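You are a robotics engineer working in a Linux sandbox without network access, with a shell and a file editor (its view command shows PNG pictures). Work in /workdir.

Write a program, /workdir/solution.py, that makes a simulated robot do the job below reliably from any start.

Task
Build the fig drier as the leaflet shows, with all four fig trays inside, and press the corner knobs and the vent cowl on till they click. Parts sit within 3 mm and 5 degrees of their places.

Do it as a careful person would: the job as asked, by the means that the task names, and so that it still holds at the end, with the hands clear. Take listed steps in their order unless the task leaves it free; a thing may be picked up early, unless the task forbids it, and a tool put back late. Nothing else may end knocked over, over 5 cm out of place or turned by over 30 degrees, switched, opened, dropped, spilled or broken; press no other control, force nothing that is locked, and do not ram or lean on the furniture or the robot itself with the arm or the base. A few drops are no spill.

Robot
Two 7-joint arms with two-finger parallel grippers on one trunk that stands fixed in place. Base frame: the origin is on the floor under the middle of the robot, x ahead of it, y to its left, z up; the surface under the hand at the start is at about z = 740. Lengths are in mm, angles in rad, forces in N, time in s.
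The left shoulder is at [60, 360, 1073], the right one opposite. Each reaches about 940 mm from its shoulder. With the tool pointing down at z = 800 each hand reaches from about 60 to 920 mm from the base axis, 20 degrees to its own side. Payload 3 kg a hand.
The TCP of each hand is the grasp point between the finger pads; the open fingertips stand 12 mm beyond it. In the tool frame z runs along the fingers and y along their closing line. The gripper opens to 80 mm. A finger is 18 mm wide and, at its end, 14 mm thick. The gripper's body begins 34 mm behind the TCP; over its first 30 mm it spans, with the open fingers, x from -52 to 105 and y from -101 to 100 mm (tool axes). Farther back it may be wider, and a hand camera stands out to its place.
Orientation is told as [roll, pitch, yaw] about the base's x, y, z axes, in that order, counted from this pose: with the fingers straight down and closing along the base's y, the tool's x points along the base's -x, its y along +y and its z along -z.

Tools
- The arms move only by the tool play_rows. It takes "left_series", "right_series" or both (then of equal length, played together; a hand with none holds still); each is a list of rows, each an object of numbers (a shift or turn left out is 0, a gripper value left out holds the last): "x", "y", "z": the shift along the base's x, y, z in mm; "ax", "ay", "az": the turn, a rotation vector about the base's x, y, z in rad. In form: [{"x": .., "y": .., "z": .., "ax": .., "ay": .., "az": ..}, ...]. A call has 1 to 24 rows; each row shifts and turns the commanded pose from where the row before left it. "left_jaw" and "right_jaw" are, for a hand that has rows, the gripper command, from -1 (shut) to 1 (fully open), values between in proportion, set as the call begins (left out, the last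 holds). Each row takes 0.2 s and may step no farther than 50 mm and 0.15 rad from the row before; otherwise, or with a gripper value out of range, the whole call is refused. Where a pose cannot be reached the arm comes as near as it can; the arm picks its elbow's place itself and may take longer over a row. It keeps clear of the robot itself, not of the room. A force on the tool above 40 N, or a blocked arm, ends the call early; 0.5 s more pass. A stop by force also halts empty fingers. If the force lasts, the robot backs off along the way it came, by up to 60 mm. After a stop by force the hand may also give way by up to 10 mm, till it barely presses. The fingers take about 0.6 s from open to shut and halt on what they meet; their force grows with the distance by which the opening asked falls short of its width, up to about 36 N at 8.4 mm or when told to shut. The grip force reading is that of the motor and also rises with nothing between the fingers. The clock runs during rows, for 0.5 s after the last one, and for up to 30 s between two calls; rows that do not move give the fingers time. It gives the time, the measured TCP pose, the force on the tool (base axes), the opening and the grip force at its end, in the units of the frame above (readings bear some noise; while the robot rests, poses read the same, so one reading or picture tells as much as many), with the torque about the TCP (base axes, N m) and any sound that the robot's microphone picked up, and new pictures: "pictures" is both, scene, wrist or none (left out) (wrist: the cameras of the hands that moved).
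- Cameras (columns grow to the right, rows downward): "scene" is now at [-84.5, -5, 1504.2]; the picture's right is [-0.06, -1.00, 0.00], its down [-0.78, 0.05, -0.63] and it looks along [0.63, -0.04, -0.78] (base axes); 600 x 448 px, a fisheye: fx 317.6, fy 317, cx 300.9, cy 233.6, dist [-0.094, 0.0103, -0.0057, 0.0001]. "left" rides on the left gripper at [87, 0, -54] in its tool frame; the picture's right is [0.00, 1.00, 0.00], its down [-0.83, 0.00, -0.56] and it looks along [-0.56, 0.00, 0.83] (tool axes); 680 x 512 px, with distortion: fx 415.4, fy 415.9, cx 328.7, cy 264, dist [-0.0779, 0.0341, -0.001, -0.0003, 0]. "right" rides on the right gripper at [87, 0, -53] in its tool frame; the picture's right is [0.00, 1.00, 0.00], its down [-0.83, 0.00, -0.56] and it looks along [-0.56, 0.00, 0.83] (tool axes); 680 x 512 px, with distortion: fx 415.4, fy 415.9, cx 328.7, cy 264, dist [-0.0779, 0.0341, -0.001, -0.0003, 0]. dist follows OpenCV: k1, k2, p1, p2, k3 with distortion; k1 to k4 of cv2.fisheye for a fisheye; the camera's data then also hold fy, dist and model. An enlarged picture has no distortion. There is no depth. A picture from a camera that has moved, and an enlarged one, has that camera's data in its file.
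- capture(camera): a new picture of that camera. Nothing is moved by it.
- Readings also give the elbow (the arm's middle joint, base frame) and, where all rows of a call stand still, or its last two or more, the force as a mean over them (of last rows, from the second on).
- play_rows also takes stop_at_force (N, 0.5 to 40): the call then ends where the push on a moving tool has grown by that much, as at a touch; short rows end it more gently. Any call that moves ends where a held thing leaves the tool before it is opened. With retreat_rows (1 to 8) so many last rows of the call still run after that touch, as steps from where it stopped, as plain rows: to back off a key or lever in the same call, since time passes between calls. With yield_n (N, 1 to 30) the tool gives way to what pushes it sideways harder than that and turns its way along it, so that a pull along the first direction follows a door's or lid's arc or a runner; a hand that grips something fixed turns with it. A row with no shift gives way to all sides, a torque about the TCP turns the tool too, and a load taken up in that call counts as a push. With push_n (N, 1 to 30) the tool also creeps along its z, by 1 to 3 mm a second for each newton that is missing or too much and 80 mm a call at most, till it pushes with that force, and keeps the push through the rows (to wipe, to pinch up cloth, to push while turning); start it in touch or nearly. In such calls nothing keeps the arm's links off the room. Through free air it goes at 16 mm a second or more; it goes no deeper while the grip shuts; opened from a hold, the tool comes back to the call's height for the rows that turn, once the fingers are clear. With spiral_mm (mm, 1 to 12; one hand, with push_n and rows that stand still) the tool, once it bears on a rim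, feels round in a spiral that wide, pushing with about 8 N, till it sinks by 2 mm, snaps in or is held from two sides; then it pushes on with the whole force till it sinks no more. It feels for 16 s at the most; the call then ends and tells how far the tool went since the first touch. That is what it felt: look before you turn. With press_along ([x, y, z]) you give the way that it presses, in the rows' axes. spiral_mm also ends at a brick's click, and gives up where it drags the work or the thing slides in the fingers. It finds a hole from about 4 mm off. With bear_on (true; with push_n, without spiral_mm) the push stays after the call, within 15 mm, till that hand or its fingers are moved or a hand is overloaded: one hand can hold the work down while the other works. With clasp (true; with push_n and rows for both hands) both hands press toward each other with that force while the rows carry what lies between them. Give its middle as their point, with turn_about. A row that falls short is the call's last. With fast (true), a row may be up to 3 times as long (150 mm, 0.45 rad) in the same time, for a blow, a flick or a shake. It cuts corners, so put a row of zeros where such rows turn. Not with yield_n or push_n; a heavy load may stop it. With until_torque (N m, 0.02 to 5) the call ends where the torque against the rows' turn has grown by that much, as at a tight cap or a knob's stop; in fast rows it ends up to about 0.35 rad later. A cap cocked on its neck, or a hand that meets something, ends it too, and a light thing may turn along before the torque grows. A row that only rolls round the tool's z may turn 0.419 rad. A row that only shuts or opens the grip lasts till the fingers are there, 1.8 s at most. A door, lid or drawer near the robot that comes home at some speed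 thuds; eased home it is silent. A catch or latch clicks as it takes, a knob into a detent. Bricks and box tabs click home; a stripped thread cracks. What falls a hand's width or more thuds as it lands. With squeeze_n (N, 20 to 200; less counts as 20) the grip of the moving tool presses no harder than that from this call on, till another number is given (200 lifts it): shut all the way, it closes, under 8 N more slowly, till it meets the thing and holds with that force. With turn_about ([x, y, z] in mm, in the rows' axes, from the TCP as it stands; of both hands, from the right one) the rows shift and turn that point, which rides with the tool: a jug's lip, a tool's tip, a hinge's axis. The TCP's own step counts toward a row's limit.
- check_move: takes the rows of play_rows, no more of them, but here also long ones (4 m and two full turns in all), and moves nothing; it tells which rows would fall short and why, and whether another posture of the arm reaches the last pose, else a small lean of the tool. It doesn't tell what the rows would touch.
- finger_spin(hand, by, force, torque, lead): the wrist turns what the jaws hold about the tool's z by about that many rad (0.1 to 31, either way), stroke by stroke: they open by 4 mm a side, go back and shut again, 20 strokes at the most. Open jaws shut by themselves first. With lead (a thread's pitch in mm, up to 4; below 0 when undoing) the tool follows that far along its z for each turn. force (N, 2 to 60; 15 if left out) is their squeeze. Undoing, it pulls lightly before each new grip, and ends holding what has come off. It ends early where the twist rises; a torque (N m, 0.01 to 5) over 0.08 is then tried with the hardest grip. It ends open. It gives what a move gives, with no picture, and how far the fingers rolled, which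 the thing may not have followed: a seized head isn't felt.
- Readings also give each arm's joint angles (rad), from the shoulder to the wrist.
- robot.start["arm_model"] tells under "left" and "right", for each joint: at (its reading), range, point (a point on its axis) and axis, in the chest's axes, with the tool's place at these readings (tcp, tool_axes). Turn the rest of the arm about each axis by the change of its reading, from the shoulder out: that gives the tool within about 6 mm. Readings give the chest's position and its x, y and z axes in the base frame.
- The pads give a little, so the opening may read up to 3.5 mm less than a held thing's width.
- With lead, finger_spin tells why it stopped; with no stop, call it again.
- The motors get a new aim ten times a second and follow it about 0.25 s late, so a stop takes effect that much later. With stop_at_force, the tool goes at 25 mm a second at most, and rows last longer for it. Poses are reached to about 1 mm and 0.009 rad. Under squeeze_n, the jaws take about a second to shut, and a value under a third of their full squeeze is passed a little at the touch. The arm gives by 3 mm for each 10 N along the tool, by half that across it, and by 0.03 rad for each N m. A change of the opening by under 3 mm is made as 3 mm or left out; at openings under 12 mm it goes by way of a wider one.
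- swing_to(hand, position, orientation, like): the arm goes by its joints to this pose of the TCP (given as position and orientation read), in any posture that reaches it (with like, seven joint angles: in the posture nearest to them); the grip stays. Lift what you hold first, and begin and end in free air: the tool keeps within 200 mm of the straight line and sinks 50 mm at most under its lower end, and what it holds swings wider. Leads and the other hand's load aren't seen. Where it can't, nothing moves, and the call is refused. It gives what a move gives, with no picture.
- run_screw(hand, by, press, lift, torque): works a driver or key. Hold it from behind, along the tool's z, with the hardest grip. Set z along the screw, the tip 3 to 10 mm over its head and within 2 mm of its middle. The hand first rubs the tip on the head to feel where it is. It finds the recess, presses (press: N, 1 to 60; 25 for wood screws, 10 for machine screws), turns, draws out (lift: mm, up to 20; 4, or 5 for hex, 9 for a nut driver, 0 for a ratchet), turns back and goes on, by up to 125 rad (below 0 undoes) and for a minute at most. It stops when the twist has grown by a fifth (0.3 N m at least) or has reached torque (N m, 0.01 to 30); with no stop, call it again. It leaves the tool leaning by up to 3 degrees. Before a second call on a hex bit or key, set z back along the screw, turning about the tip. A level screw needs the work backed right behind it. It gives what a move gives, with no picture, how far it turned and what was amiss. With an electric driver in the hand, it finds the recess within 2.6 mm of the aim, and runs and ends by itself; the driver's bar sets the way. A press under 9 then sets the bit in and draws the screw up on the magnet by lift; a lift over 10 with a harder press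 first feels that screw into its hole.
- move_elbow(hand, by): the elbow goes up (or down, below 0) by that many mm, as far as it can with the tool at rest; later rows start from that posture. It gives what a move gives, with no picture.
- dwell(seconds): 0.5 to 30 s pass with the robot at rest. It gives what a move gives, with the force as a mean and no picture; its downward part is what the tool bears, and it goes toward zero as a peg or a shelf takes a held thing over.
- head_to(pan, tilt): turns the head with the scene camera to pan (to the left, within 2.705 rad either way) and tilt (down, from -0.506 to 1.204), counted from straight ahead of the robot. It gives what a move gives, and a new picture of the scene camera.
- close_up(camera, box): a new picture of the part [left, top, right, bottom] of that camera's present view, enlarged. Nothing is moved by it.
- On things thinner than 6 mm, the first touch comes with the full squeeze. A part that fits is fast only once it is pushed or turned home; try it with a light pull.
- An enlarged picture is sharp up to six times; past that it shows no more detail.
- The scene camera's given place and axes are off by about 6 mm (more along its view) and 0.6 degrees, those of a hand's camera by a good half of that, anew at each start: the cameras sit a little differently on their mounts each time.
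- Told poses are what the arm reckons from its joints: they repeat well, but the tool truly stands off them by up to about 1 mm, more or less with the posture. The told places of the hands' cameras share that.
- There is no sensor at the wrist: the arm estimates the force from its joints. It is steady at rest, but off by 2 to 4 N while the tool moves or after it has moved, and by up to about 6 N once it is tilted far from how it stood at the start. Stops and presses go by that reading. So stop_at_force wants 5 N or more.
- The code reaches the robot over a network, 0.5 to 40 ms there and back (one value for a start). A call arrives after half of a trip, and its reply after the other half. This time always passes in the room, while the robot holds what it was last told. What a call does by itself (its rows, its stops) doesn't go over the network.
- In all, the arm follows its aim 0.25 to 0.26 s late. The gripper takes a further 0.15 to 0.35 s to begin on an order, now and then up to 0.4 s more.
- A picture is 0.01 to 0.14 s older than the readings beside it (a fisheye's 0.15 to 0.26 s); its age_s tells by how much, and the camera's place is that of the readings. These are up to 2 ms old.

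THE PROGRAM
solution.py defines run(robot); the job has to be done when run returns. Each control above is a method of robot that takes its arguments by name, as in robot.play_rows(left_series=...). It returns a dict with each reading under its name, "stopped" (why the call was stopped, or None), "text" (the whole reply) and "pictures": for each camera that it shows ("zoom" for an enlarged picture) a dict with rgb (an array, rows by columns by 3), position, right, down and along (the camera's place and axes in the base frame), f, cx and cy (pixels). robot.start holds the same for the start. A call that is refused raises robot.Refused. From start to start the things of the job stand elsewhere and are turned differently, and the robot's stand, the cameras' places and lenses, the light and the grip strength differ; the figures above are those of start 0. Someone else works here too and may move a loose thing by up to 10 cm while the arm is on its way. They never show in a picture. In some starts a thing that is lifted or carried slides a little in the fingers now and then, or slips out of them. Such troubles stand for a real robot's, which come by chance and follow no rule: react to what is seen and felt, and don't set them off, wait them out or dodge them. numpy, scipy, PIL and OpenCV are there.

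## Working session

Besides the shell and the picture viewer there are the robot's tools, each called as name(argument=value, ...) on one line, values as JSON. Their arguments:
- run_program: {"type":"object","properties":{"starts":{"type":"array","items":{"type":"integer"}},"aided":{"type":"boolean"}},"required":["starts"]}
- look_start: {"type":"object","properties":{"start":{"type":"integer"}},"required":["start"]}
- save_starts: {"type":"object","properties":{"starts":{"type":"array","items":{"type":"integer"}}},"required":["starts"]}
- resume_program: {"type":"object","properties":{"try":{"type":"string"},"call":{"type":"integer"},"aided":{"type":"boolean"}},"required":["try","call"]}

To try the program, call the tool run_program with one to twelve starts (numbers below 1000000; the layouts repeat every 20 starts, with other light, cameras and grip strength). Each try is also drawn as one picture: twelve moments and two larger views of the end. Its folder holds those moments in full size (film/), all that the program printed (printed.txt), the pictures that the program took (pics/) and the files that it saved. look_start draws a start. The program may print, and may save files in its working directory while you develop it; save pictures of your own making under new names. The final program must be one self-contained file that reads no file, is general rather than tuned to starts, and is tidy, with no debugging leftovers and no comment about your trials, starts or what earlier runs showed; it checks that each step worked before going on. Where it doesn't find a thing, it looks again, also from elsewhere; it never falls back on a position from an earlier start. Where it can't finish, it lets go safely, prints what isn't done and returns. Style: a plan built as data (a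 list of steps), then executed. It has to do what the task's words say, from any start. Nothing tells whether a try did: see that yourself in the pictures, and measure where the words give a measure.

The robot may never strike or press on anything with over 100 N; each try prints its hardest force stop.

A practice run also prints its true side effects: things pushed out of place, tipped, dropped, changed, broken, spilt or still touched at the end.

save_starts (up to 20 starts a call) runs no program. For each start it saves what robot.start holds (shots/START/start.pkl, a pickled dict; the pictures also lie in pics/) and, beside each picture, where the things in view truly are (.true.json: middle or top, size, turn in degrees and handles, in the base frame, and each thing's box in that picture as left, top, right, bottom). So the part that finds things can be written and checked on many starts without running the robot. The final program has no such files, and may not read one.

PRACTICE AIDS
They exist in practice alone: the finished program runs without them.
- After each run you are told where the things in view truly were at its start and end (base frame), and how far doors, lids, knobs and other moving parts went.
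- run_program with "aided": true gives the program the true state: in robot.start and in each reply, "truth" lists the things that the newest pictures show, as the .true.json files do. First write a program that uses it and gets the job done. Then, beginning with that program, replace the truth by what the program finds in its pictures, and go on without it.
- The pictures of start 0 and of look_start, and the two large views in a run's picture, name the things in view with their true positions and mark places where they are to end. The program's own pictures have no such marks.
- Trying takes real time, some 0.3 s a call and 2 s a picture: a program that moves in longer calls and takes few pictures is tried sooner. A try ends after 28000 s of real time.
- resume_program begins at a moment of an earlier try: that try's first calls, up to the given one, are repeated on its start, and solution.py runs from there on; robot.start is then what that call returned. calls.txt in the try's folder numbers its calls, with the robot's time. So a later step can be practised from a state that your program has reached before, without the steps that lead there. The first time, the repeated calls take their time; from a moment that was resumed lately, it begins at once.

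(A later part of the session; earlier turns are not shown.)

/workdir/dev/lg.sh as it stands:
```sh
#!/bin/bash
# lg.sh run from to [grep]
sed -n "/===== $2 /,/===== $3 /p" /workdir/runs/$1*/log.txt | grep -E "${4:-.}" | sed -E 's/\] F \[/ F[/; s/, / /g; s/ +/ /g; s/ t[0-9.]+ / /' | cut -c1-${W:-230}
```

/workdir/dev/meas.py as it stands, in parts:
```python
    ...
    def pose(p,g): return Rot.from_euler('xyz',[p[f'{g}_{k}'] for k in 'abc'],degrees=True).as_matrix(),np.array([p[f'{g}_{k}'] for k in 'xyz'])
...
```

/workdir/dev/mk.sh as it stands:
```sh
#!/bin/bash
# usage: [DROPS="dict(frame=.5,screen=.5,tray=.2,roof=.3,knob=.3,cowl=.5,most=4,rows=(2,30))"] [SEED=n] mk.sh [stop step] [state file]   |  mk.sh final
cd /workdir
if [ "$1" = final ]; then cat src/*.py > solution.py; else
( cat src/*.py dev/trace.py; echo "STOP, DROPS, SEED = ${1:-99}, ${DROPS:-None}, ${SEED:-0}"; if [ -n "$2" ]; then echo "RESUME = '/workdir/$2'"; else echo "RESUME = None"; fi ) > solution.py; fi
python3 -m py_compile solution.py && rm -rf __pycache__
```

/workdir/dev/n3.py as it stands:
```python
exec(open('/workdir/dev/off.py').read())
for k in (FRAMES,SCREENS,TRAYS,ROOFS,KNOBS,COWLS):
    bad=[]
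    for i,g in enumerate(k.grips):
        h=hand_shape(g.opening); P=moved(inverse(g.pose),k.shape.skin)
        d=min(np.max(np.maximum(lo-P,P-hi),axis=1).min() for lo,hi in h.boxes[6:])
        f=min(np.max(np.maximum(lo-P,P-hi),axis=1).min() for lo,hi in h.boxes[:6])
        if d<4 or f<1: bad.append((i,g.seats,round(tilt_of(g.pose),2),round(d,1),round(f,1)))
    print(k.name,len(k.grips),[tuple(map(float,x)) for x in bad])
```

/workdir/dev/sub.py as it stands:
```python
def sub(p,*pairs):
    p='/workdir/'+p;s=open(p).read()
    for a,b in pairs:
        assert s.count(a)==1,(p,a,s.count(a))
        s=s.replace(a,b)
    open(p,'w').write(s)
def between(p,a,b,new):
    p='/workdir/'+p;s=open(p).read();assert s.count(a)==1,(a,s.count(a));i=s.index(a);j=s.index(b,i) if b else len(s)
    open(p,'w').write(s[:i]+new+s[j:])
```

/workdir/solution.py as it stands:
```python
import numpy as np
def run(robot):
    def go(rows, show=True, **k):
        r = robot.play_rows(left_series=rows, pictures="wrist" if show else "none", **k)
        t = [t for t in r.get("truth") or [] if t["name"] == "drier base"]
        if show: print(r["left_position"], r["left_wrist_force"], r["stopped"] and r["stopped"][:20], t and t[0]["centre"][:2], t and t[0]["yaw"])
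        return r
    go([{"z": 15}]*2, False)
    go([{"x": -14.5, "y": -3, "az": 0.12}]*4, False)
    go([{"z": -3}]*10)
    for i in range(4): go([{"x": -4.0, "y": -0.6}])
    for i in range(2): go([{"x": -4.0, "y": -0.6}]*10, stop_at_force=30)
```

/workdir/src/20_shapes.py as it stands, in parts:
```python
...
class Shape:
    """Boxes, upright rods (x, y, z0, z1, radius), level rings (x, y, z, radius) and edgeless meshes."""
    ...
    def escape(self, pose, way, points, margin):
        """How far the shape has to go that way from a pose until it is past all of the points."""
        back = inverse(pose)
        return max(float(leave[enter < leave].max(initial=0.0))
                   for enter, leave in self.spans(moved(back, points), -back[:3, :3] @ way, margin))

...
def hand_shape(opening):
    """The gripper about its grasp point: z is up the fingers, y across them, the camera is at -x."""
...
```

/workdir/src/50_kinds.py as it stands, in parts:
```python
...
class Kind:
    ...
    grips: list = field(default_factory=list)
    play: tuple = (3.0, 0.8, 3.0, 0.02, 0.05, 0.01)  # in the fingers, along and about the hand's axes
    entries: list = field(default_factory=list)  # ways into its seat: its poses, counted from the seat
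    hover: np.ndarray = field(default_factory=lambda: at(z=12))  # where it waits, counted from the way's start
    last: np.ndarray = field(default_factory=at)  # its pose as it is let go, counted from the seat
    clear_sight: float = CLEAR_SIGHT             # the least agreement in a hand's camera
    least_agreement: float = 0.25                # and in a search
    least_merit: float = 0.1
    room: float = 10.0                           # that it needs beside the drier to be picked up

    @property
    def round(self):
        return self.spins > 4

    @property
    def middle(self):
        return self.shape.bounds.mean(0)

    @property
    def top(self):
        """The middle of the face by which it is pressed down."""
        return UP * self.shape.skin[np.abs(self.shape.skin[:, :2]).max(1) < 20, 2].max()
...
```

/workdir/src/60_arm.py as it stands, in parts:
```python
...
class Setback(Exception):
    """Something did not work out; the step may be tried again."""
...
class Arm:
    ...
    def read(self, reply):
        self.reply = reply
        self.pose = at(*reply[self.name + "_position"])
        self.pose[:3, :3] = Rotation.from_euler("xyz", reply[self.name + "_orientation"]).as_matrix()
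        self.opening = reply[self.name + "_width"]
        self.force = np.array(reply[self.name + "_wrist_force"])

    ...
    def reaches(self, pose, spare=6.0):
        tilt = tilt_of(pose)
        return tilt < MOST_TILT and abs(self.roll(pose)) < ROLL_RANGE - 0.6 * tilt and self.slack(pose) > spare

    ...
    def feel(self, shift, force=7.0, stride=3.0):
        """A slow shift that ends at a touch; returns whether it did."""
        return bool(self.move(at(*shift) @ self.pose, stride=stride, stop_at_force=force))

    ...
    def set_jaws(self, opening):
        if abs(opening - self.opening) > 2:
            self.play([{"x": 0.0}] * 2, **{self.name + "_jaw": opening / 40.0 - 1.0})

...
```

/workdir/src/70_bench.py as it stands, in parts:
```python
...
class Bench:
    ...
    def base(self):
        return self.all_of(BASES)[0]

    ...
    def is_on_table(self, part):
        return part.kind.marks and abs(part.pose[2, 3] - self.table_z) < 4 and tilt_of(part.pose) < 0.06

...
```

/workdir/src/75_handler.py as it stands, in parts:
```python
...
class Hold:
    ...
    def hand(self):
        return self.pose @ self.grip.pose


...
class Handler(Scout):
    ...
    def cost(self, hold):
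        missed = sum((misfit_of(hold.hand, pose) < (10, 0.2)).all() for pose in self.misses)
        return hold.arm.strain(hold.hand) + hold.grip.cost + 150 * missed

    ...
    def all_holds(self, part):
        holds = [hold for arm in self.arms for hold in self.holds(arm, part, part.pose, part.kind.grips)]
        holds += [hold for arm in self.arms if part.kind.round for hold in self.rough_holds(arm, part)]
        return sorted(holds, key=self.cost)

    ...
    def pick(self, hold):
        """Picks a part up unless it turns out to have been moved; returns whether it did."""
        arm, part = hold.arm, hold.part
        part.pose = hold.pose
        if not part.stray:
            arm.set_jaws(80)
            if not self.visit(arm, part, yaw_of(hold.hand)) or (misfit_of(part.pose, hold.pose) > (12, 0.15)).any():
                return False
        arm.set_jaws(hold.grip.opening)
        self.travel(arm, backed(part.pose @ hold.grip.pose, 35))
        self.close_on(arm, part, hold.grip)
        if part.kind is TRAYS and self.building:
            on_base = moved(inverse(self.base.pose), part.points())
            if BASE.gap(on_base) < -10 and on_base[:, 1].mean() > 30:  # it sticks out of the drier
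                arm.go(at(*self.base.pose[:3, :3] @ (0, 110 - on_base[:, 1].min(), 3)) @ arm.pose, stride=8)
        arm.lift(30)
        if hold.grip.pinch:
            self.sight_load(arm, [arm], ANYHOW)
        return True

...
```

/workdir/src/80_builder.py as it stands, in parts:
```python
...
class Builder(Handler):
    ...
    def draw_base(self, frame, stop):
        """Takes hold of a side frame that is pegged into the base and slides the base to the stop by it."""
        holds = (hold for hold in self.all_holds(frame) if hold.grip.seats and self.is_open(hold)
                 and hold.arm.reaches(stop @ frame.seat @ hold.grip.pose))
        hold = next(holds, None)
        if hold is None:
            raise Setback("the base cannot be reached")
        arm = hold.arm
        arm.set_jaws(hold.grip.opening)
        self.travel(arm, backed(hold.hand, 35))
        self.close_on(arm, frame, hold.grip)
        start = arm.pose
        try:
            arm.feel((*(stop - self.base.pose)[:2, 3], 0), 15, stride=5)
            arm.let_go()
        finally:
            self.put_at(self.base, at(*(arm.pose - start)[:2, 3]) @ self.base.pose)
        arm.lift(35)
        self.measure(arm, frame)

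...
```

```bash
cd /workdir && python3 - <<'EOF'
exec(open('dev/sub.py').read())
sub('src/50_kinds.py',('''    room: float = 10.0                           # that it needs beside the drier to be picked up
''','''    room: float = 10.0                           # that it needs beside the drier to be picked up

    def __post_init__(self):
        body = Shape(meshes=hand_shape(80).boxes[6:])
        self.grips = [grip for grip in self.grips if not body.escape(grip.pose, grip.pose[:3, 2], self.shape.skin, 3.0)]
'''))
EOF
python3 dev/n3.py | cut -c1-150; dev/mk.sh 8
```

```text
side frame 76 [(44.0, 0.0, 1.57, 41.5, 0.5), (45.0, 0.0, 1.57, 41.5, 0.5), (46.0, 0.0, 1.57, 41.5, 0.5), (47.0, 0.0, 1.57, 41.5, 0.5), (48.0, 0.0, 1.5
fly screen 96 [(76.0, 0.0, 1.57, 43.5, 1.0), (77.0, 0.0, 1.57, 43.5, 1.0), (82.0, 0.0, 1.57, 43.5, 1.0), (83.0, 0.0, 1.57, 43.5, 1.0), (84.0, 0.0, 1.5
fig tray 43 []
drier roof 22 [(20.0, 0.0, 0.5, 3.4, 3.4)]
corner knob 42 []
vent cowl 42 []
```

run_program(starts=[13], aided=true)

```text
start 13: the program ran to its end; ended at 180 s after 109 calls; force stops 0; side effects: none; picture: runs/026_start13/film.png
truly, at the start (base frame, mm): drier base middle [767.0, 49.0, 749.0], turned -86.0 degrees; side frame middle [835.0, -136.0, 835.0], turned 90.0 degrees; side frame middle [835.0, -284.0, 835.0], turned -90.0 degrees; fly screen middle [835.0, -180.0, 815.0], turned 0.0 degrees; fly screen middle [835.0, -230.0, 815.0], turned 0.0 degrees; fig tray middle [605.0, 268.0, 749.0], turned -80.0 degrees; fig tray middle [589.0, 481.0, 749.0], turned 91.0 degrees; fig tray middle [790.0, 266.0, 749.0], turned -83.0 degrees; fig tray middle [778.0, 494.0, 749.0], turned -59.0 degrees; drier roof middle [636.0, -235.0, 752.0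], turned -91.0 degrees; corner knob middle [773.0, -377.0, 750.0], turned 41.0 degrees; corner knob middle [627.0, -5.0, 750.0], turned -96.0 degrees; corner knob middle [713.0, -489.0, 750.0], turned 144.0 degrees; corner knob middle [615.0, -486.0, 750.0], turned 115.0 degrees; vent cowl middle [652.0, -390.0, 758.0], turned -135.0 degrees
truly, at the end (base frame, mm): drier base middle [657.0, 22.0, 749.0], turned -91.0 degrees; side frame middle [835.0, -136.0, 835.0], turned 90.0 degrees; side frame middle [647.0, -51.0, 838.0], turned -86.0 degrees; fly screen middle [835.0, -180.0, 815.0], turned 0.0 degrees; fly screen middle [835.0, -230.0, 815.0], turned 0.0 degrees; fig tray middle [605.0, 268.0, 749.0], turned -80.0 degrees; fig tray middle [589.0, 481.0, 749.0], turned 91.0 degrees; fig tray middle [790.0, 266.0, 749.0], turned -83.0 degrees; fig tray middle [778.0, 494.0, 749.0], turned -59.0 degrees; drier roof middle [636.0, -235.0, 752.0], turned -91.0 degrees; corner knob middle [773.0, -377.0, 750.0], turned 41.0 degrees; corner knob middle [574.0, -393.0, 750.0], turned -124.0 degrees; vent cowl middle [652.0, -390.0, 758.0], turned -135.0 degrees
"solution.py", line 1704, in fetch
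    self.pick(hold)
    ~~~~~~~~~^^^^^^
  File "solution.py", line 1504, in pick
    if not self.visit(arm, part, yaw_of(hold.hand)) or (misfit_of(part.pose, hold.pose) > (12, 0.15)).any():
           ~~~~~~~~~~^^^^^^^^^^^^^^^^^^^^^^^^^^^^^^
  File "solution.py", line 1234, in visit
    poses = self.candidates([view], kind, spot - 125, spot + 125, others, self.blockers(part, part.pose))
  File "solution.py", line 1171, in candidates
    for guess, alike in search(views, kind, np.maximum(low, AREA[0]), np.minimum(high, AREA[1]), self.table_z):
                        ~~~~~~^^^^^^^^^^^^^^^^^^^^^^^^^^^^^^^^^^^^^^^^^^^^^^^^^^^^^^^^^^^^^^^^^^^^^^^^^^^^^^^^
  File "solution.py", line 545, in search
    spots = spots[likeness(views, kind.marks[:1], spots) > 0.4]
                                  ~~~~~~~~~~^^^^
TypeError: 'NoneType' object is not subscriptable
```

```bash
cd /workdir && W=250 dev/lg.sh 026 5 9
```

```text
62 ===== 5 peg the nearer side frame into the base 100s
63 set_jaws<pick r 2 [0. 0. 0.] -> [329.9 -620.0 1050.3] [0.002 0.003 -0.005 F[0.0 -0.7 2.5] w 80.0 
64 cross<withdraw l 12 [-103. 251.4 240.5] -> [605.5 300.2 1211.3] [0.005 -0.454 -1.005 F[-1.0 1.0 -1.5] w 80.0 
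65 cross<travel r 18 [429.7 413.9 87.2] -> [760.1 -204.8 1137.9] [0.0 0.005 0.003 F[-0.9 -1.7 1.7] w 80.0 
66 locate rack [63.3 44.4 63.8] [835.6 -203.5 737.8 0.3 0.0 90.3] d [1.2 3.0 1.6 0.2 -0.2 0.3]
67 set_jaws<pick r 2 [0. 0. 0.] -> [759.8 -205.3 1138.3] [0.002 -0.005 0.004 F[-2.8 -0.3 0.2] w 38.2 
68 cross<travel r 10 [ 56.9 -84.4 -207.7] -> [817.1 -289.7 930.7] [0.002 0.005 0.005 F[-2.4 -0.3 0.5] w 38.2 
68 grip right side frame 0 tilt 0.01
69 fit sight<close_on FRAME q=0.80 [835.5 -288.5 761.4 -0.1 -0.1 90.2] d [0.5 0.6 1.8 -0.4 0.2 -0.1] true [835.0 -284.0] z748.0 yaw-90.0 tilt0
70 settle<close_on r 1 [ -2. 1.2 -17.4] -> [815.1 -289.4 913.8] [0.0 -0.002 0.003 F[-2.7 -1.7 3.1] w 38.2 
71 settle<close_on r 1 [0. 1. 0.] -> [815.1 -288.3 913.3] [0.002 -0.002 0.003 F[-3.0 -2.0 2.3] w 38.2 
72 feel<close_on r 5 [ 0. -0. -16.] -> [815.0 -288.4 896.8] [0.002 -0.002 0.005 F[-2.5 0.0 5.2] w 38.2 
73 set_jaws<close_on r 2 [0. 0. 0.] -> [815.0 -288.4 897.0] [0.0 -0.002 0.003 F[-2.7 -0.3 5.3] w 15.8 
74 pick<fetch r 3 [ 0. 0. 30.] -> [814.6 -287.8 927.1] [0.0 0.0 0.005 F[-2.1 0.5 0.1] w 15.8 
75 cross<travel r 16 [-60.3 252.6 4.5] -> [754.4 -35.2 931.1] [-0.005 0.002 0.073 F[-0.5 0.3 -0.8] w 15.8 
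77 adj line_up FRAME n1 q 0.94 0.95 0.82 0.69 [0.1 1.3 -2.1 0.1 0.1 0.1] [-0.2 0.9 0.4 -0.3 -0.0 0.1] at [774.0 -34.3 795.5 -0.5 0.5 94.3] rel [-84.8 -0.8 56.5 -0.0 0.5 -0.0] true [774.0 -28.0] z782.0 yaw-86.0 tilt1
78 settle<engage r 2 [ -0.7 -0.4 -21.5] -> [753.8 -35.8 910.7] [0.003 0.002 0.073 F[-1.6 1.7 3.9] w 15.8 
79 settle<engage r 1 [ 0. 0. -1.] -> [753.9 -36.0 908.8] [0.003 0.002 0.073 F[-2.5 -1.6 3.9] w 15.8 
80 settle<engage r 1 [0. 0. 1.] -> [754.0 -36.1 910.1] [0.003 0.002 0.073 F[-2.3 -1.2 3.6] w 15.8 
81 engage<stand_in r 6 [-0. -0. -9.] -> [753.9 -35.9 901.1] [0.003 0.002 0.075 F[-1.7 -4.0 2.4] w 15.8 
83 adj engage FRAME n1 q 0.94 0.96 0.84 0.71 [0.8 -0.2 0.1 -0.1 0.0 -0.0] [0.3 0.6 0.1 0.1 0.0 -0.0] at [773.6 -33.1 765.5 0.0 0.2 94.3] rel [-84.4 -0.3 26.4 0.1 -0.1 0.0] true [773.0 -28.0] z752.0 yaw-86.0 tilt0
84 feel<stand_in r 3 [ 0. 0. -9.4] -> [753.9 -35.9 892.9] [0.004 -0.002 0.073 F[-3.4 -1.4 6.1] w 15.8 
85 set_jaws<let_go r 2 [0. 0. 0.] -> [753.6 -35.9 891.9] [0.004 -0.002 0.073 F[-0.9 -1.1 3.9] w 37.8 
86 stand_in<build_in r 3 [ 0. 0. 30.] -> [753.9 -35.3 922.0] [0.004 -0.002 0.075 F[-2.6 -0.2 0.3] w 37.8 
88 adj stand_in FRAME n1 q 0.90 0.84 0.83 0.67 [-0.1 0.2 0.0 0.0 0.0 0.1] [-0.4 -0.4 0.1 -0.2 -0.0 0.1] at [773.7 -33.2 757.3 -0.2 0.0 94.4] rel [-84.3 -0.6 18.1 -0.2 -0.0 0.0] true [773.0 -28.0] z744.0 yaw-86.0 tilt0
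88 ===== 6 draw the base within reach 125s
89 cross<withdraw r 13 [-147.3 -165.7 289.6] -> [606.4 -201.4 1212.2] [0.002 -0.448 0.995 F[-0.9 -1.3 2.9] w 37.8 
90 cross<travel l 10 [ 81.3 -250.1 -72.9] -> [687.1 49.6 1138.1] [0.002 -0.002 0.004 F[-0.8 -0.3 -1.3] w 80.0 
91 locate drier base [70.5 69.3] [769.2 49.6 740.3 -0.1 0.0 94.4] d [-1.4 -2.3 1.4 -0.1 -0.1 0.0]
92 cross<withdraw l 10 [-80.4 251.1 72.8] -> [607.2 301.0 1212.2] [-0.007 -0.445 -1.0 F[-1.6 1.0 -3.6] w 80.0 
93 cross<travel r 13 [ 149.1 165.8 -282.8] -> [755.7 -36.3 929.8] [0.005 -0.002 0.076 F[-0.3 -0.3 2.3] w 37.8 
93 grip right side frame 0 tilt 0.00
94 fit sight<close_on FRAME q=0.84 [774.0 -33.0 757.3 -0.2 -0.1 94.4] d [1.3 1.4 -1.1 -0.1 0.0 0.0] true [773.0 -28.0] z744.0 yaw-86.0 tilt0
95 settle<close_on r 2 [ -2. 1.9 -20.6] -> [753.6 -34.1 908.1] [-0.004 -0.002 0.077 F[-1.0 0.5 2.5] w 37.8 
96 settle<close_on r 1 [0. 0. 1.] -> [753.5 -33.8 909.1] [-0.004 -0.002 0.077 F[-1.5 -1.9 4.1] w 37.8 
97 feel<close_on r 4 [ 0. -0. -16.] -> [753.6 -33.9 892.8] [-0.004 0.0 0.077 F[-1.3 0.1 2.6] w 37.8 
98 set_jaws<close_on r 2 [0. 0. 0.] -> [753.6 -34.0 892.9] [-0.004 0.0 0.077 F[-1.1 -0.2 2.6] w 15.8 
99 feel<draw_base r 24 [-117. -24.8 0. ] -> [638.3 -56.7 898.7] [0.004 -0.016 0.075 F[4.8 0.4 11.7] w 15.8 
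100 feel<draw_base r 5 [-24.4 -5.2 0. ] -> [619.8 -60.5 898.9] [0.003 -0.007 0.075 F[-4.4 -2.9 0.3] w 15.8 STOP touch row 5 
101 set_jaws<let_go r 2 [0. 0. 0.] -> [620.0 -60.7 899.9] [0.005 -0.017 0.075 F[-2.4 -1.6 -0.1] w 37.8 
102 draw_base<site_base r 4 [ 0. 0. 35.] -> [619.7 -60.7 934.9] [0.004 -0.017 0.075 F[-1.6 -0.6 2.6] w 37.8 
105 locate drier base [21.6 78.5] [658.8 20.2 739.5 -0.5 0.4 89.3] d [-4.4 -23.0 -0.8 -0.0 0.5 -5.1]
105 adj draw_base FRAME n3 q 0.87 0.82 0.84 0.68 [2.4 1.7 -0.1 0.1 -0.3 0.1] [1.7 -14.7 2.2 -5.2 0.2 0.2] at [655.2 -55.7 765.4 -4.3 -4.5 94.4] rel [-78.5 1.2 25.7 -5.6 -0.4 5.0] true [647.0 -51.0] z744.0 yaw-86.0 tilt6
106 set_jaws<pick r 2 [0. 0. 0.] -> [619.7 -60.6 935.0] [0.005 -0.016 0.075 F[-2.0 -0.2 2.4] w 80.0 
107 cross<withdraw l 6 [-112.4 -26.7 -2.3] -> [494.5 273.6 1209.4] [0.0 -0.452 -0.998 F[0.1 1.3 -1.3] w 80.0 
108 travel<visit r 2 [-24.4 0.2 36.6] -> [596.3 -60.7 970.6] [-0.004 -0.002 0.075 F[0.4 1.4 0.8] w 80.0 
109 !!! "solution.py" line 1704 in fetch
 self.pick(hold)
 ~~~~~~~~~^^^^^^
 File "solution.py" line 1504 in pick
 if not self.visit(arm part yaw_of(hold.hand)) or (misfit_of(part.pose hold.pose) > (12 0.15)).any():
 ~~~~~~~~~~^^^^^^^^^^^^^^^^^^^^^^^^^^^^^^
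 File "solution.py" line 1234 in visit
 poses = self.candidates([view] kind spot - 125 spot + 125 others self.blockers(part part.pose))
 File "solution.py" line 1171 in candidates
 for guess alike in search(views kind np.maximum(low AREA[0]) np.minimum(high AREA[1]) self.table_z):
 ~~~~~~^^^^^^^^^^^^^^^^^^^^^^^^^^^^^^^^^^^^^^^^^^^^^^^^^^^^^^^^^^^^^^^^^^^^^^^^^^^^^^^^
 File "solution.py" line 545 in search
 spots = spots[likeness(views kind.marks[:1] spots) > 0.4]
 ~~~~~~~~~~^^^^
TypeError: 'NoneType' object is not subscriptable
```

```bash
cd /workdir && python3 - <<'EOF'
exec(open('dev/sub.py').read())
sub('src/75_handler.py',('''        if not part.stray:
            arm.set_jaws(80)''','''        if part.holder or self.is_on_table(part) and not part.stray:
            arm.set_jaws(80)'''))
between('src/80_builder.py','''        holds = (hold for hold in self.all_holds(frame) if hold.grip.seats''','''        if hold is None:
            raise Setback("the base cannot be reached")''','''        way = (stop - self.base.pose)[:3, 3]
        holds = [hold for hold in self.all_holds(frame) if hold.grip.seats and hold.arm.reaches(at(*way) @ hold.hand)]
        holds.sort(key=lambda hold: self.cost(hold) + 10 * hold.hand[:3, 3] @ way / np.linalg.norm(way))
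        hold = next(filter(self.is_open, holds), None)  # at its trailing end, or else it would tip out of the holes
''')
sub('src/80_builder.py',('arm.feel((*(stop - self.base.pose)[:2, 3], 0), 15, stride=5)','arm.feel(way, 15, stride=5)'))
EOF
dev/mk.sh 7 runs/026_start13/state06.pkl
```

```text
(no output)
```

resume_program(try="026_start13", call=88, aided=true)

```text
start 13: the program ran to its end; ended at 183 s after 20 calls; force stops 0; side effects: none; picture: runs/027_start13/film.png
truly, at the start (base frame, mm): drier base middle [767.0, 49.0, 749.0], turned -86.0 degrees; side frame middle [835.0, -136.0, 835.0], turned 90.0 degrees; side frame middle [835.0, -284.0, 835.0], turned -90.0 degrees; fly screen middle [835.0, -180.0, 815.0], turned 0.0 degrees; fly screen middle [835.0, -230.0, 815.0], turned 0.0 degrees; fig tray middle [605.0, 268.0, 749.0], turned -80.0 degrees; fig tray middle [589.0, 481.0, 749.0], turned 91.0 degrees; fig tray middle [790.0, 266.0, 749.0], turned -83.0 degrees; fig tray middle [778.0, 494.0, 749.0], turned -59.0 degrees; drier roof middle [636.0, -235.0, 752.0], turned -91.0 degrees; corner knob middle [773.0, -377.0, 750.0], turned 41.0 degrees; corner knob middle [627.0, -5.0, 750.0], turned -96.0 degrees; corner knob middle [713.0, -489.0, 750.0], turned 144.0 degrees; corner knob middle [615.0, -486.0, 750.0], turned 115.0 degrees; vent cowl middle [652.0, -390.0, 758.0], turned -135.0 degrees
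truly, at the end (base frame, mm): drier base middle [628.0, 24.0, 749.0], turned -87.0 degrees; side frame middle [835.0, -136.0, 835.0], turned 90.0 degrees; side frame middle [632.0, -54.0, 831.0], turned -86.0 degrees; fly screen middle [835.0, -180.0, 815.0], turned 0.0 degrees; fly screen middle [835.0, -230.0, 815.0], turned 0.0 degrees; fig tray middle [605.0, 268.0, 749.0], turned -80.0 degrees; fig tray middle [589.0, 481.0, 749.0], turned 91.0 degrees; fig tray middle [790.0, 266.0, 749.0], turned -83.0 degrees; fig tray middle [778.0, 494.0, 749.0], turned -59.0 degrees; drier roof middle [636.0, -235.0, 752.0], turned -91.0 degrees; corner knob middle [773.0, -377.0, 750.0], turned 41.0 degrees; corner knob middle [574.0, -393.0, 750.0], turned -124.0 degrees; vent cowl middle [652.0, -390.0, 758.0], turned -135.0 degrees
```

```bash
cd /workdir && W=250 dev/lg.sh 027 6 9
```

```text
88 ===== 6 draw the base within reach 0s
89 cross<withdraw r 13 [-147.3 -165.7 289.6] -> [606.4 -201.8 1211.7] [0.002 -0.449 0.999 F[-1.3 -1.0 1.8] w 37.8 
90 cross<travel l 10 [ 81.3 -250.1 -72.9] -> [687.9 49.3 1138.5] [-0.003 0.002 0.005 F[-1.3 0.1 -1.2] w 80.0 
91 locate drier base [71.5 71.5] [769.0 49.7 740.7 -0.1 -0.1 94.5] d [-1.2 -2.2 1.8 -0.2 -0.2 0.1]
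92 cross<withdraw l 10 [-81.6 251.5 72.8] -> [605.6 301.3 1211.5] [0.0 -0.454 -1.004 F[-2.0 0.9 -3.3] w 80.0 
93 cross<travel r 20 [ 201.7 170.4 -281.4] -> [809.0 -31.8 930.1] [0.003 0.208 -3.065 F[-2.4 -1.6 3.6] w 37.8 
93 grip right side frame 15 tilt 0.20
94 fit sight<close_on FRAME q=0.77 [774.1 -32.5 757.6 0.2 -0.1 94.5] d [1.6 1.2 -1.1 0.2 -0.3 -0.0] true [773.0 -28.0] z744.0 yaw-86.0 tilt0
95 settle<close_on r 1 [ 2. 1.6 -19.6] -> [811.0 -30.2 911.2] [-0.005 0.195 -3.067 F[-1.1 -1.4 0.9] w 37.8 
96 settle<close_on r 1 [ 0. 0. -1.] -> [810.9 -30.3 909.0] [-0.005 0.195 -3.067 F[-2.3 -1.2 2.2] w 37.8 
97 settle<close_on r 1 [0. 0. 1.] -> [811.1 -30.5 910.2] [-0.005 0.195 -3.067 F[-1.0 -0.5 1.4] w 37.8 
98 feel<close_on r 5 [ 3.2 0.3 -15.7] -> [814.1 -29.8 894.6] [-0.005 0.195 -3.067 F[-0.2 -0.6 4.0] w 37.8 
99 set_jaws<close_on r 2 [0. 0. 0.] -> [814.2 -30.0 894.8] [-0.003 0.195 -3.067 F[-0.4 -1.0 4.8] w 15.8 
100 feel<draw_base r 24 [-116.6 -24.8 0. ] -> [696.3 -53.9 895.8] [-0.009 0.196 -3.072 F[2.3 1.1 2.1] w 15.8 
101 feel<draw_base r 5 [-24.3 -5.2 0. ] -> [672.3 -59.0 895.8] [-0.009 0.196 -3.072 F[3.9 1.6 5.4] w 15.8 
102 set_jaws<let_go r 2 [0. 0. 0.] -> [672.2 -59.0 895.8] [-0.009 0.196 -3.074 F[0.0 0.6 2.3] w 37.8 
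103 draw_base<site_base r 4 [ 0. 0. 35.] -> [672.1 -59.4 930.1] [-0.009 0.195 -3.065 F[-1.7 -0.5 0.1] w 37.8 
105 adj draw_base FRAME n1 q 0.94 0.82 0.87 0.72 [4.5 -2.4 -1.3 0.1 0.1 -1.0] [1.7 -1.9 -1.0 -0.1 0.6 -0.5] at [633.5 -58.8 757.7 0.0 0.1 93.6] rel [-84.4 0.6 18.2 0.2 -0.1 0.1] true [632.0 -54.0] z744.0 yaw-86.0 tilt0
106 cross<withdraw r 20 [-203.4 -167.1 281.9] -> [467.8 -225.9 1212.3] [0.005 -0.45 0.998 F[-3.2 0.3 2.7] w 37.8 
107 cross<travel l 10 [ -56.7 -276.7 -72.6] -> [549.5 24.1 1137.9] [0.002 0.006 0.002 F[-1.8 0.1 -2.4] w 80.0 
108 locate drier base [66.0 66.2] [630.0 24.3 740.6 -0.1 -0.2 93.4] d [-1.2 -0.9 1.2 -0.1 -0.2 -0.0]
108 ===== 7 peg the other side frame into the base 27s
```

```bash
cd /workdir && dev/mk.sh 99
```

```text
(no output)
```

run_program(starts=[9,12,2,10,14], aided=true)

```text
start 9: the program ran to its end; ended at 570 s after 492 calls; force stops 0; side effects: drier side l is still touched; picture: runs/028_start9/film.png
truly, at the start (base frame, mm): drier base middle [865.0, -41.0, 749.0], turned -1.0 degrees; side frame middle [835.0, -186.0, 835.0], turned 90.0 degrees; side frame middle [835.0, -334.0, 835.0], turned -90.0 degrees; fly screen middle [835.0, -230.0, 815.0], turned 0.0 degrees; fly screen middle [835.0, -280.0, 815.0], turned 0.0 degrees; fig tray middle [586.0, 148.0, 749.0], turned 83.0 degrees; fig tray middle [623.0, 350.0, 749.0], turned -122.0 degrees; fig tray middle [827.0, 189.0, 749.0], turned -112.0 degrees; fig tray middle [836.0, 372.0, 749.0], turned -83.0 degrees; drier roof middle [648.0, -199.0, 752.0], turned -91.0 degrees; corner knob middle [708.0, -422.0, 750.0], turned 74.0 degrees; corner knob middle [629.0, -331.0, 750.0], turned -73.0 degrees; corner knob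 middle [688.0, -534.0, 750.0], turned -91.0 degrees; corner knob middle [667.0, -376.0, 750.0], turned -45.0 degrees; vent cowl middle [891.0, -473.0, 758.0], turned 64.0 degrees
truly, at the end (base frame, mm): drier base middle [684.0, 13.0, 749.0], turned 0.0 degrees; side frame middle [586.0, 13.0, 860.0], turned 180.0 degrees; side frame middle [835.0, -334.0, 835.0], turned -90.0 degrees; fly screen middle [835.0, -230.0, 815.0], turned 0.0 degrees; fly screen middle [835.0, -280.0, 815.0], turned 0.0 degrees; fig tray middle [592.0, -469.0, 749.0], turned -1.0 degrees; fig tray middle [623.0, 350.0, 749.0], turned -122.0 degrees; fig tray middle [832.0, 190.0, 749.0], turned 179.0 degrees; fig tray middle [836.0, 372.0, 749.0], turned -83.0 degrees; drier roof middle [648.0, -199.0, 752.0], turned -91.0 degrees
calibrate the left hand's camera: the views of the fig tray do not agree
calibrate the left hand's camera: the views of the fig tray do not agree
draw the base within reach: the side frame is not seen at the drier
draw the base within reach: the side frame slipped out of the fingers
draw the base within reach: the side frame does not go in
draw the base within reach: the side frame does not go in
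draw the base within reach: the side frame does not go in
draw the base within reach: the side frame does not go in
FAILED at 6 draw the base within reach

start 12: the program ran to its end; ended at 623 s after 435 calls; force stops 6, the hardest at 47 N; side effects: none; picture: runs/028_start12/film.png
truly, at the start (base frame, mm): drier base middle [792.0, -1.0, 749.0], turned -91.0 degrees; side frame middle [835.0, -186.0, 835.0], turned 90.0 degrees; side frame middle [835.0, -334.0, 835.0], turned -90.0 degrees; fly screen middle [835.0, -230.0, 815.0], turned 0.0 degrees; fly screen middle [835.0, -280.0, 815.0], turned 0.0 degrees; fig tray middle [671.0, 240.0, 749.0], turned -93.0 degrees; fig tray middle [646.0, 429.0, 749.0], turned 153.0 degrees; fig tray middle [594.0, -31.0, 749.0], turned -84.0 degrees; fig tray middle [825.0, 415.0, 749.0], turned 99.0 degrees; drier roof middle [625.0, -243.0, 752.0], turned -94.0 degrees; corner knob middle [601.0, -389.0, 750.0], turned 172.0 degrees; corner knob middle [764.0, -563.0, 750.0], turned 121.0 degrees; corner knob middle [742.0, -394.0, 750.0], turned 171.0 degrees; vent cowl middle [772.0, -484.0, 758.0], turned 130.0 degrees
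truly, at the end (base frame, mm): drier base middle [646.0, 0.0, 749.0], turned -92.0 degrees; side frame middle [649.0, 78.0, 831.0], turned 88.0 degrees; side frame middle [644.0, -77.0, 831.0], turned -92.0 degrees; fly screen middle [579.0, 3.0, 828.0], turned 88.0 degrees; fly screen middle [714.0, -2.0, 828.0], turned 88.0 degrees; fig tray middle [648.0, 1.0, 783.0], turned -92.0 degrees; fig tray middle [649.0, -1.0, 815.0], turned 88.0 degrees; fig tray middle [649.0, 1.0, 879.0], turned -92.0 degrees; fig tray middle [648.0, 0.0, 847.0], turned 88.0 degrees; drier roof middle [647.0, 0.0, 912.0], turned -92.0 degrees; corner knob middle [582.0, 86.0, 918.0], turned -146.0 degrees; corner knob middle [742.0, -394.0, 750.0], turned 171.0 degrees; vent cowl middle [772.0, -484.0, 758.0], turned 130.0 degrees
set the roof on the pegs: the drier roof is not where it was
press corner knob 2 on till it clicks: the right arm was stopped in row 1 (right hand): the force on the tool passed its limit at 40 N (the readings are from after the stop); the commanded pose is now the measured one
press corner knob 2 on till it clicks: the right arm was stopped in row 1 (right hand): the force on the tool passed its limit at 40 N (the readings are from after the stop); the commanded pose is now the measured one
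press corner knob 2 on till it clicks: the right arm was stopped in row 1 (right hand): the force on the tool passed its limit at 40 N (the readings are from after the stop); the commanded pose is now the measured one
press corner knob 2 on till it clicks: the fingers met something beside the corner knob
press corner knob 2 on till it clicks: the right arm was stopped in row 1 (right hand): the force on the tool passed its limit at 40 N (the readings are from after the stop); the commanded pose is now the measured one
press corner knob 2 on till it clicks: the right arm was stopped in row 1 (right hand): the force on the tool passed its limit at 40 N (the readings are from after the stop); the commanded pose is now the measured one
FAILED at 16 press corner knob 2 on till it clicks

start 2: the program ran to its end; ended at 696 s after 518 calls; force stops 0; side effects: none; picture: runs/028_start2/film.png
truly, at the start (base frame, mm): drier base middle [748.0, -75.0, 749.0], turned 2.0 degrees; side frame middle [835.0, -236.0, 835.0], turned 90.0 degrees; side frame middle [835.0, -384.0, 835.0], turned -90.0 degrees; fly screen middle [835.0, -280.0, 815.0], turned 0.0 degrees; fly screen middle [835.0, -330.0, 815.0], turned 0.0 degrees; fig tray middle [606.0, 149.0, 749.0], turned 96.0 degrees; fig tray middle [649.0, 458.0, 749.0], turned 0.0 degrees; fig tray middle [834.0, 125.0, 749.0], turned -86.0 degrees; fig tray middle [824.0, 348.0, 749.0], turned 23.0 degrees; drier roof middle [641.0, -288.0, 752.0], turned -89.0 degrees; corner knob middle [564.0, -513.0, 750.0], turned -105.0 degrees; corner knob middle [523.0, -193.0, 750.0], turned -57.0 degrees; corner knob middle [799.0, -498.0, 750.0], turned 96.0 degrees; corner knob middle [556.0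, -430.0, 750.0], turned 45.0 degrees; vent cowl middle [800.0, -574.0, 758.0], turned -63.0 degrees
truly, at the end (base frame, mm): drier base middle [705.0, -75.0, 749.0], turned 2.0 degrees; side frame middle [628.0, -78.0, 831.0], turned -178.0 degrees; side frame middle [782.0, -72.0, 831.0], turned 2.0 degrees; fly screen middle [707.0, -143.0, 828.0], turned 2.0 degrees; fly screen middle [702.0, -8.0, 828.0], turned 2.0 degrees; fig tray middle [704.0, -77.0, 783.0], turned -178.0 degrees; fig tray middle [703.0, -77.0, 847.0], turned 2.0 degrees; fig tray middle [705.0, -77.0, 879.0], turned -178.0 degrees; fig tray middle [703.0, -75.0, 815.0], turned 2.0 degrees; drier roof middle [705.0, -75.0, 912.0], turned 2.0 degrees; corner knob middle [624.0, -146.0, 918.0], turned -65.0 degrees; corner knob middle [786.0, -4.0, 918.0], turned -38.0 degrees; corner knob middle [619.0, -11.0, 918.0], turned 142.0 degrees; vent cowl middle [705.0, -75.0, 932.0], turned -28.0 degrees
slide the back screen down: the fly screen slipped out of the fingers
slide fig tray 3 in: the fig tray is not where it was
built

start 10: the program ran to its end; ended at 1074 s after 685 calls; force stops 0; side effects: drier side l is still touched; picture: runs/028_start10/film.png
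truly, at the start (base frame, mm): drier base middle [791.0, 110.0, 749.0], turned -4.0 degrees; side frame middle [835.0, -86.0, 835.0], turned 90.0 degrees; side frame middle [835.0, -234.0, 835.0], turned -90.0 degrees; fly screen middle [835.0, -130.0, 815.0], turned 0.0 degrees; fly screen middle [835.0, -180.0, 815.0], turned 0.0 degrees; fig tray middle [628.0, 323.0, 749.0], turned -26.0 degrees; fig tray middle [611.0, 510.0, 749.0], turned 104.0 degrees; fig tray middle [844.0, 341.0, 749.0], turned -87.0 degrees; fig tray middle [824.0, 537.0, 749.0], turned -57.0 degrees; drier roof middle [634.0, -170.0, 752.0], turned -87.0 degrees; corner knob middle [637.0, -347.0, 750.0], turned -68.0 degrees; corner knob middle [828.0, -332.0, 750.0], turned 22.0 degrees; corner knob middle [781.0, -335.0, 750.0], turned -162.0 degrees; corner knob middle [671.0, -401.0, 750.0], turned -142.0 degrees; vent cowl middle [828.0, -399.0, 758.0], turned -22.0 degrees
truly, at the end (base frame, mm): drier base middle [649.0, 63.0, 749.0], turned -3.0 degrees; side frame middle [573.0, 67.0, 831.0], turned 177.0 degrees; side frame middle [727.0, 59.0, 831.0], turned -3.0 degrees; fly screen middle [654.0, 130.0, 829.0], turned -3.0 degrees; fly screen middle [647.0, -4.0, 829.0], turned -3.0 degrees; fig tray middle [650.0, 62.0, 783.0], turned -3.0 degrees; fig tray middle [650.0, 61.0, 847.0], turned -3.0 degrees; fig tray middle [649.0, 61.0, 815.0], turned 177.0 degrees; fig tray middle [650.0, 60.0, 879.0], turned 177.0 degrees; drier roof middle [652.0, 63.0, 912.0], turned -3.0 degrees; corner knob middle [686.0, -178.0, 751.0], turned -109.0 degrees; corner knob middle [572.0, 136.0, 919.0], turned -103.0 degrees; vent cowl middle [828.0, -399.0, 758.0], turned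 -22.0 degrees
draw the base within reach: the side frame is not where it was
draw the base within reach: the side frame is not where it was
slide fig tray 4 in: the fig tray slipped out of the fingers
slide fig tray 4 in: the fig tray slipped out of the fingers
slide fig tray 4 in: the fingers missed the fig tray
slide fig tray 4 in: the fig tray slipped out of the fingers
press corner knob 4 on till it clicks: the corner knob slipped out of the fingers
press corner knob 4 on till it clicks: the right arm was stopped in row 23 (right hand): the arm was blocked (forearm on something outside); the commanded pose is now the measured one
press corner knob 4 on till it clicks: the right arm was stopped in row 1 (right hand): the arm was blocked (forearm on something outside); the commanded pose is now the measured one
press corner knob 4 on till it clicks: the right arm was stopped in row 1 (right hand): the arm was blocked (forearm on something outside); the commanded pose is now the measured one
press corner knob 4 on till it clicks: the right arm was stopped in row 1 (right hand): the arm was blocked (forearm on something outside); the commanded pose is now the measured one
press corner knob 4 on till it clicks: the right arm was stopped in row 1 (right hand): the arm was blocked (forearm on something outside); the commanded pose is now the measured one
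FAILED at 18 press corner knob 4 on till it clicks

start 14: the program ran to its end; ended at 768 s after 586 calls; force stops 0; side effects: none; picture: runs/028_start14/film.png
truly, at the start (base frame, mm): drier base middle [777.0, 44.0, 749.0], turned 179.0 degrees; side frame middle [835.0, -136.0, 835.0], turned 90.0 degrees; side frame middle [835.0, -284.0, 835.0], turned -90.0 degrees; fly screen middle [835.0, -180.0, 815.0], turned 0.0 degrees; fly screen middle [835.0, -230.0, 815.0], turned 0.0 degrees; fig tray middle [590.0, 239.0, 749.0], turned 86.0 degrees; fig tray middle [623.0, 463.0, 749.0], turned 151.0 degrees; fig tray middle [819.0, 270.0, 749.0], turned -108.0 degrees; fig tray middle [828.0, 492.0, 749.0], turned -7.0 degrees; drier roof middle [642.0, -221.0, 752.0], turned -92.0 degrees; corner knob middle [763.0, -375.0, 750.0], turned 179.0 degrees; corner knob middle [643.0, -398.0, 750.0], turned -42.0 degrees; corner knob middle [713.0, -402.0, 750.0], turned 68.0 degrees; corner knob middle [559.0, -449.0, 750.0], turned 137.0 degrees; vent cowl middle [844.0, -387.0, 758.0], turned 98.0 degrees
truly, at the end (base frame, mm): drier base middle [654.0, 3.0, 749.0], turned -178.0 degrees; side frame middle [577.0, 1.0, 831.0], turned -178.0 degrees; side frame middle [732.0, 6.0, 831.0], turned 2.0 degrees; fly screen middle [653.0, 71.0, 828.0], turned 2.0 degrees; fly screen middle [657.0, -64.0, 828.0], turned 2.0 degrees; fig tray middle [655.0, 1.0, 783.0], turned -178.0 degrees; fig tray middle [656.0, 2.0, 847.0], turned -178.0 degrees; fig tray middle [655.0, 3.0, 815.0], turned -178.0 degrees; fig tray middle [654.0, 2.0, 879.0], turned -178.0 degrees; drier roof middle [655.0, 4.0, 912.0], turned 2.0 degrees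; corner knob middle [736.0, 74.0, 918.0], turned -156.0 degrees; corner knob middle [741.0, -62.0, 918.0], turned -25.0 degrees; corner knob middle [569.0, 69.0, 918.0], turned 112.0 degrees; corner knob middle [573.0, -67.0, 918.0], turned 177.0 degrees; vent cowl middle [655.0, 4.0, 932.0], turned 138.0 degrees
draw the base within reach: the side frame is not seen at the drier
built
```

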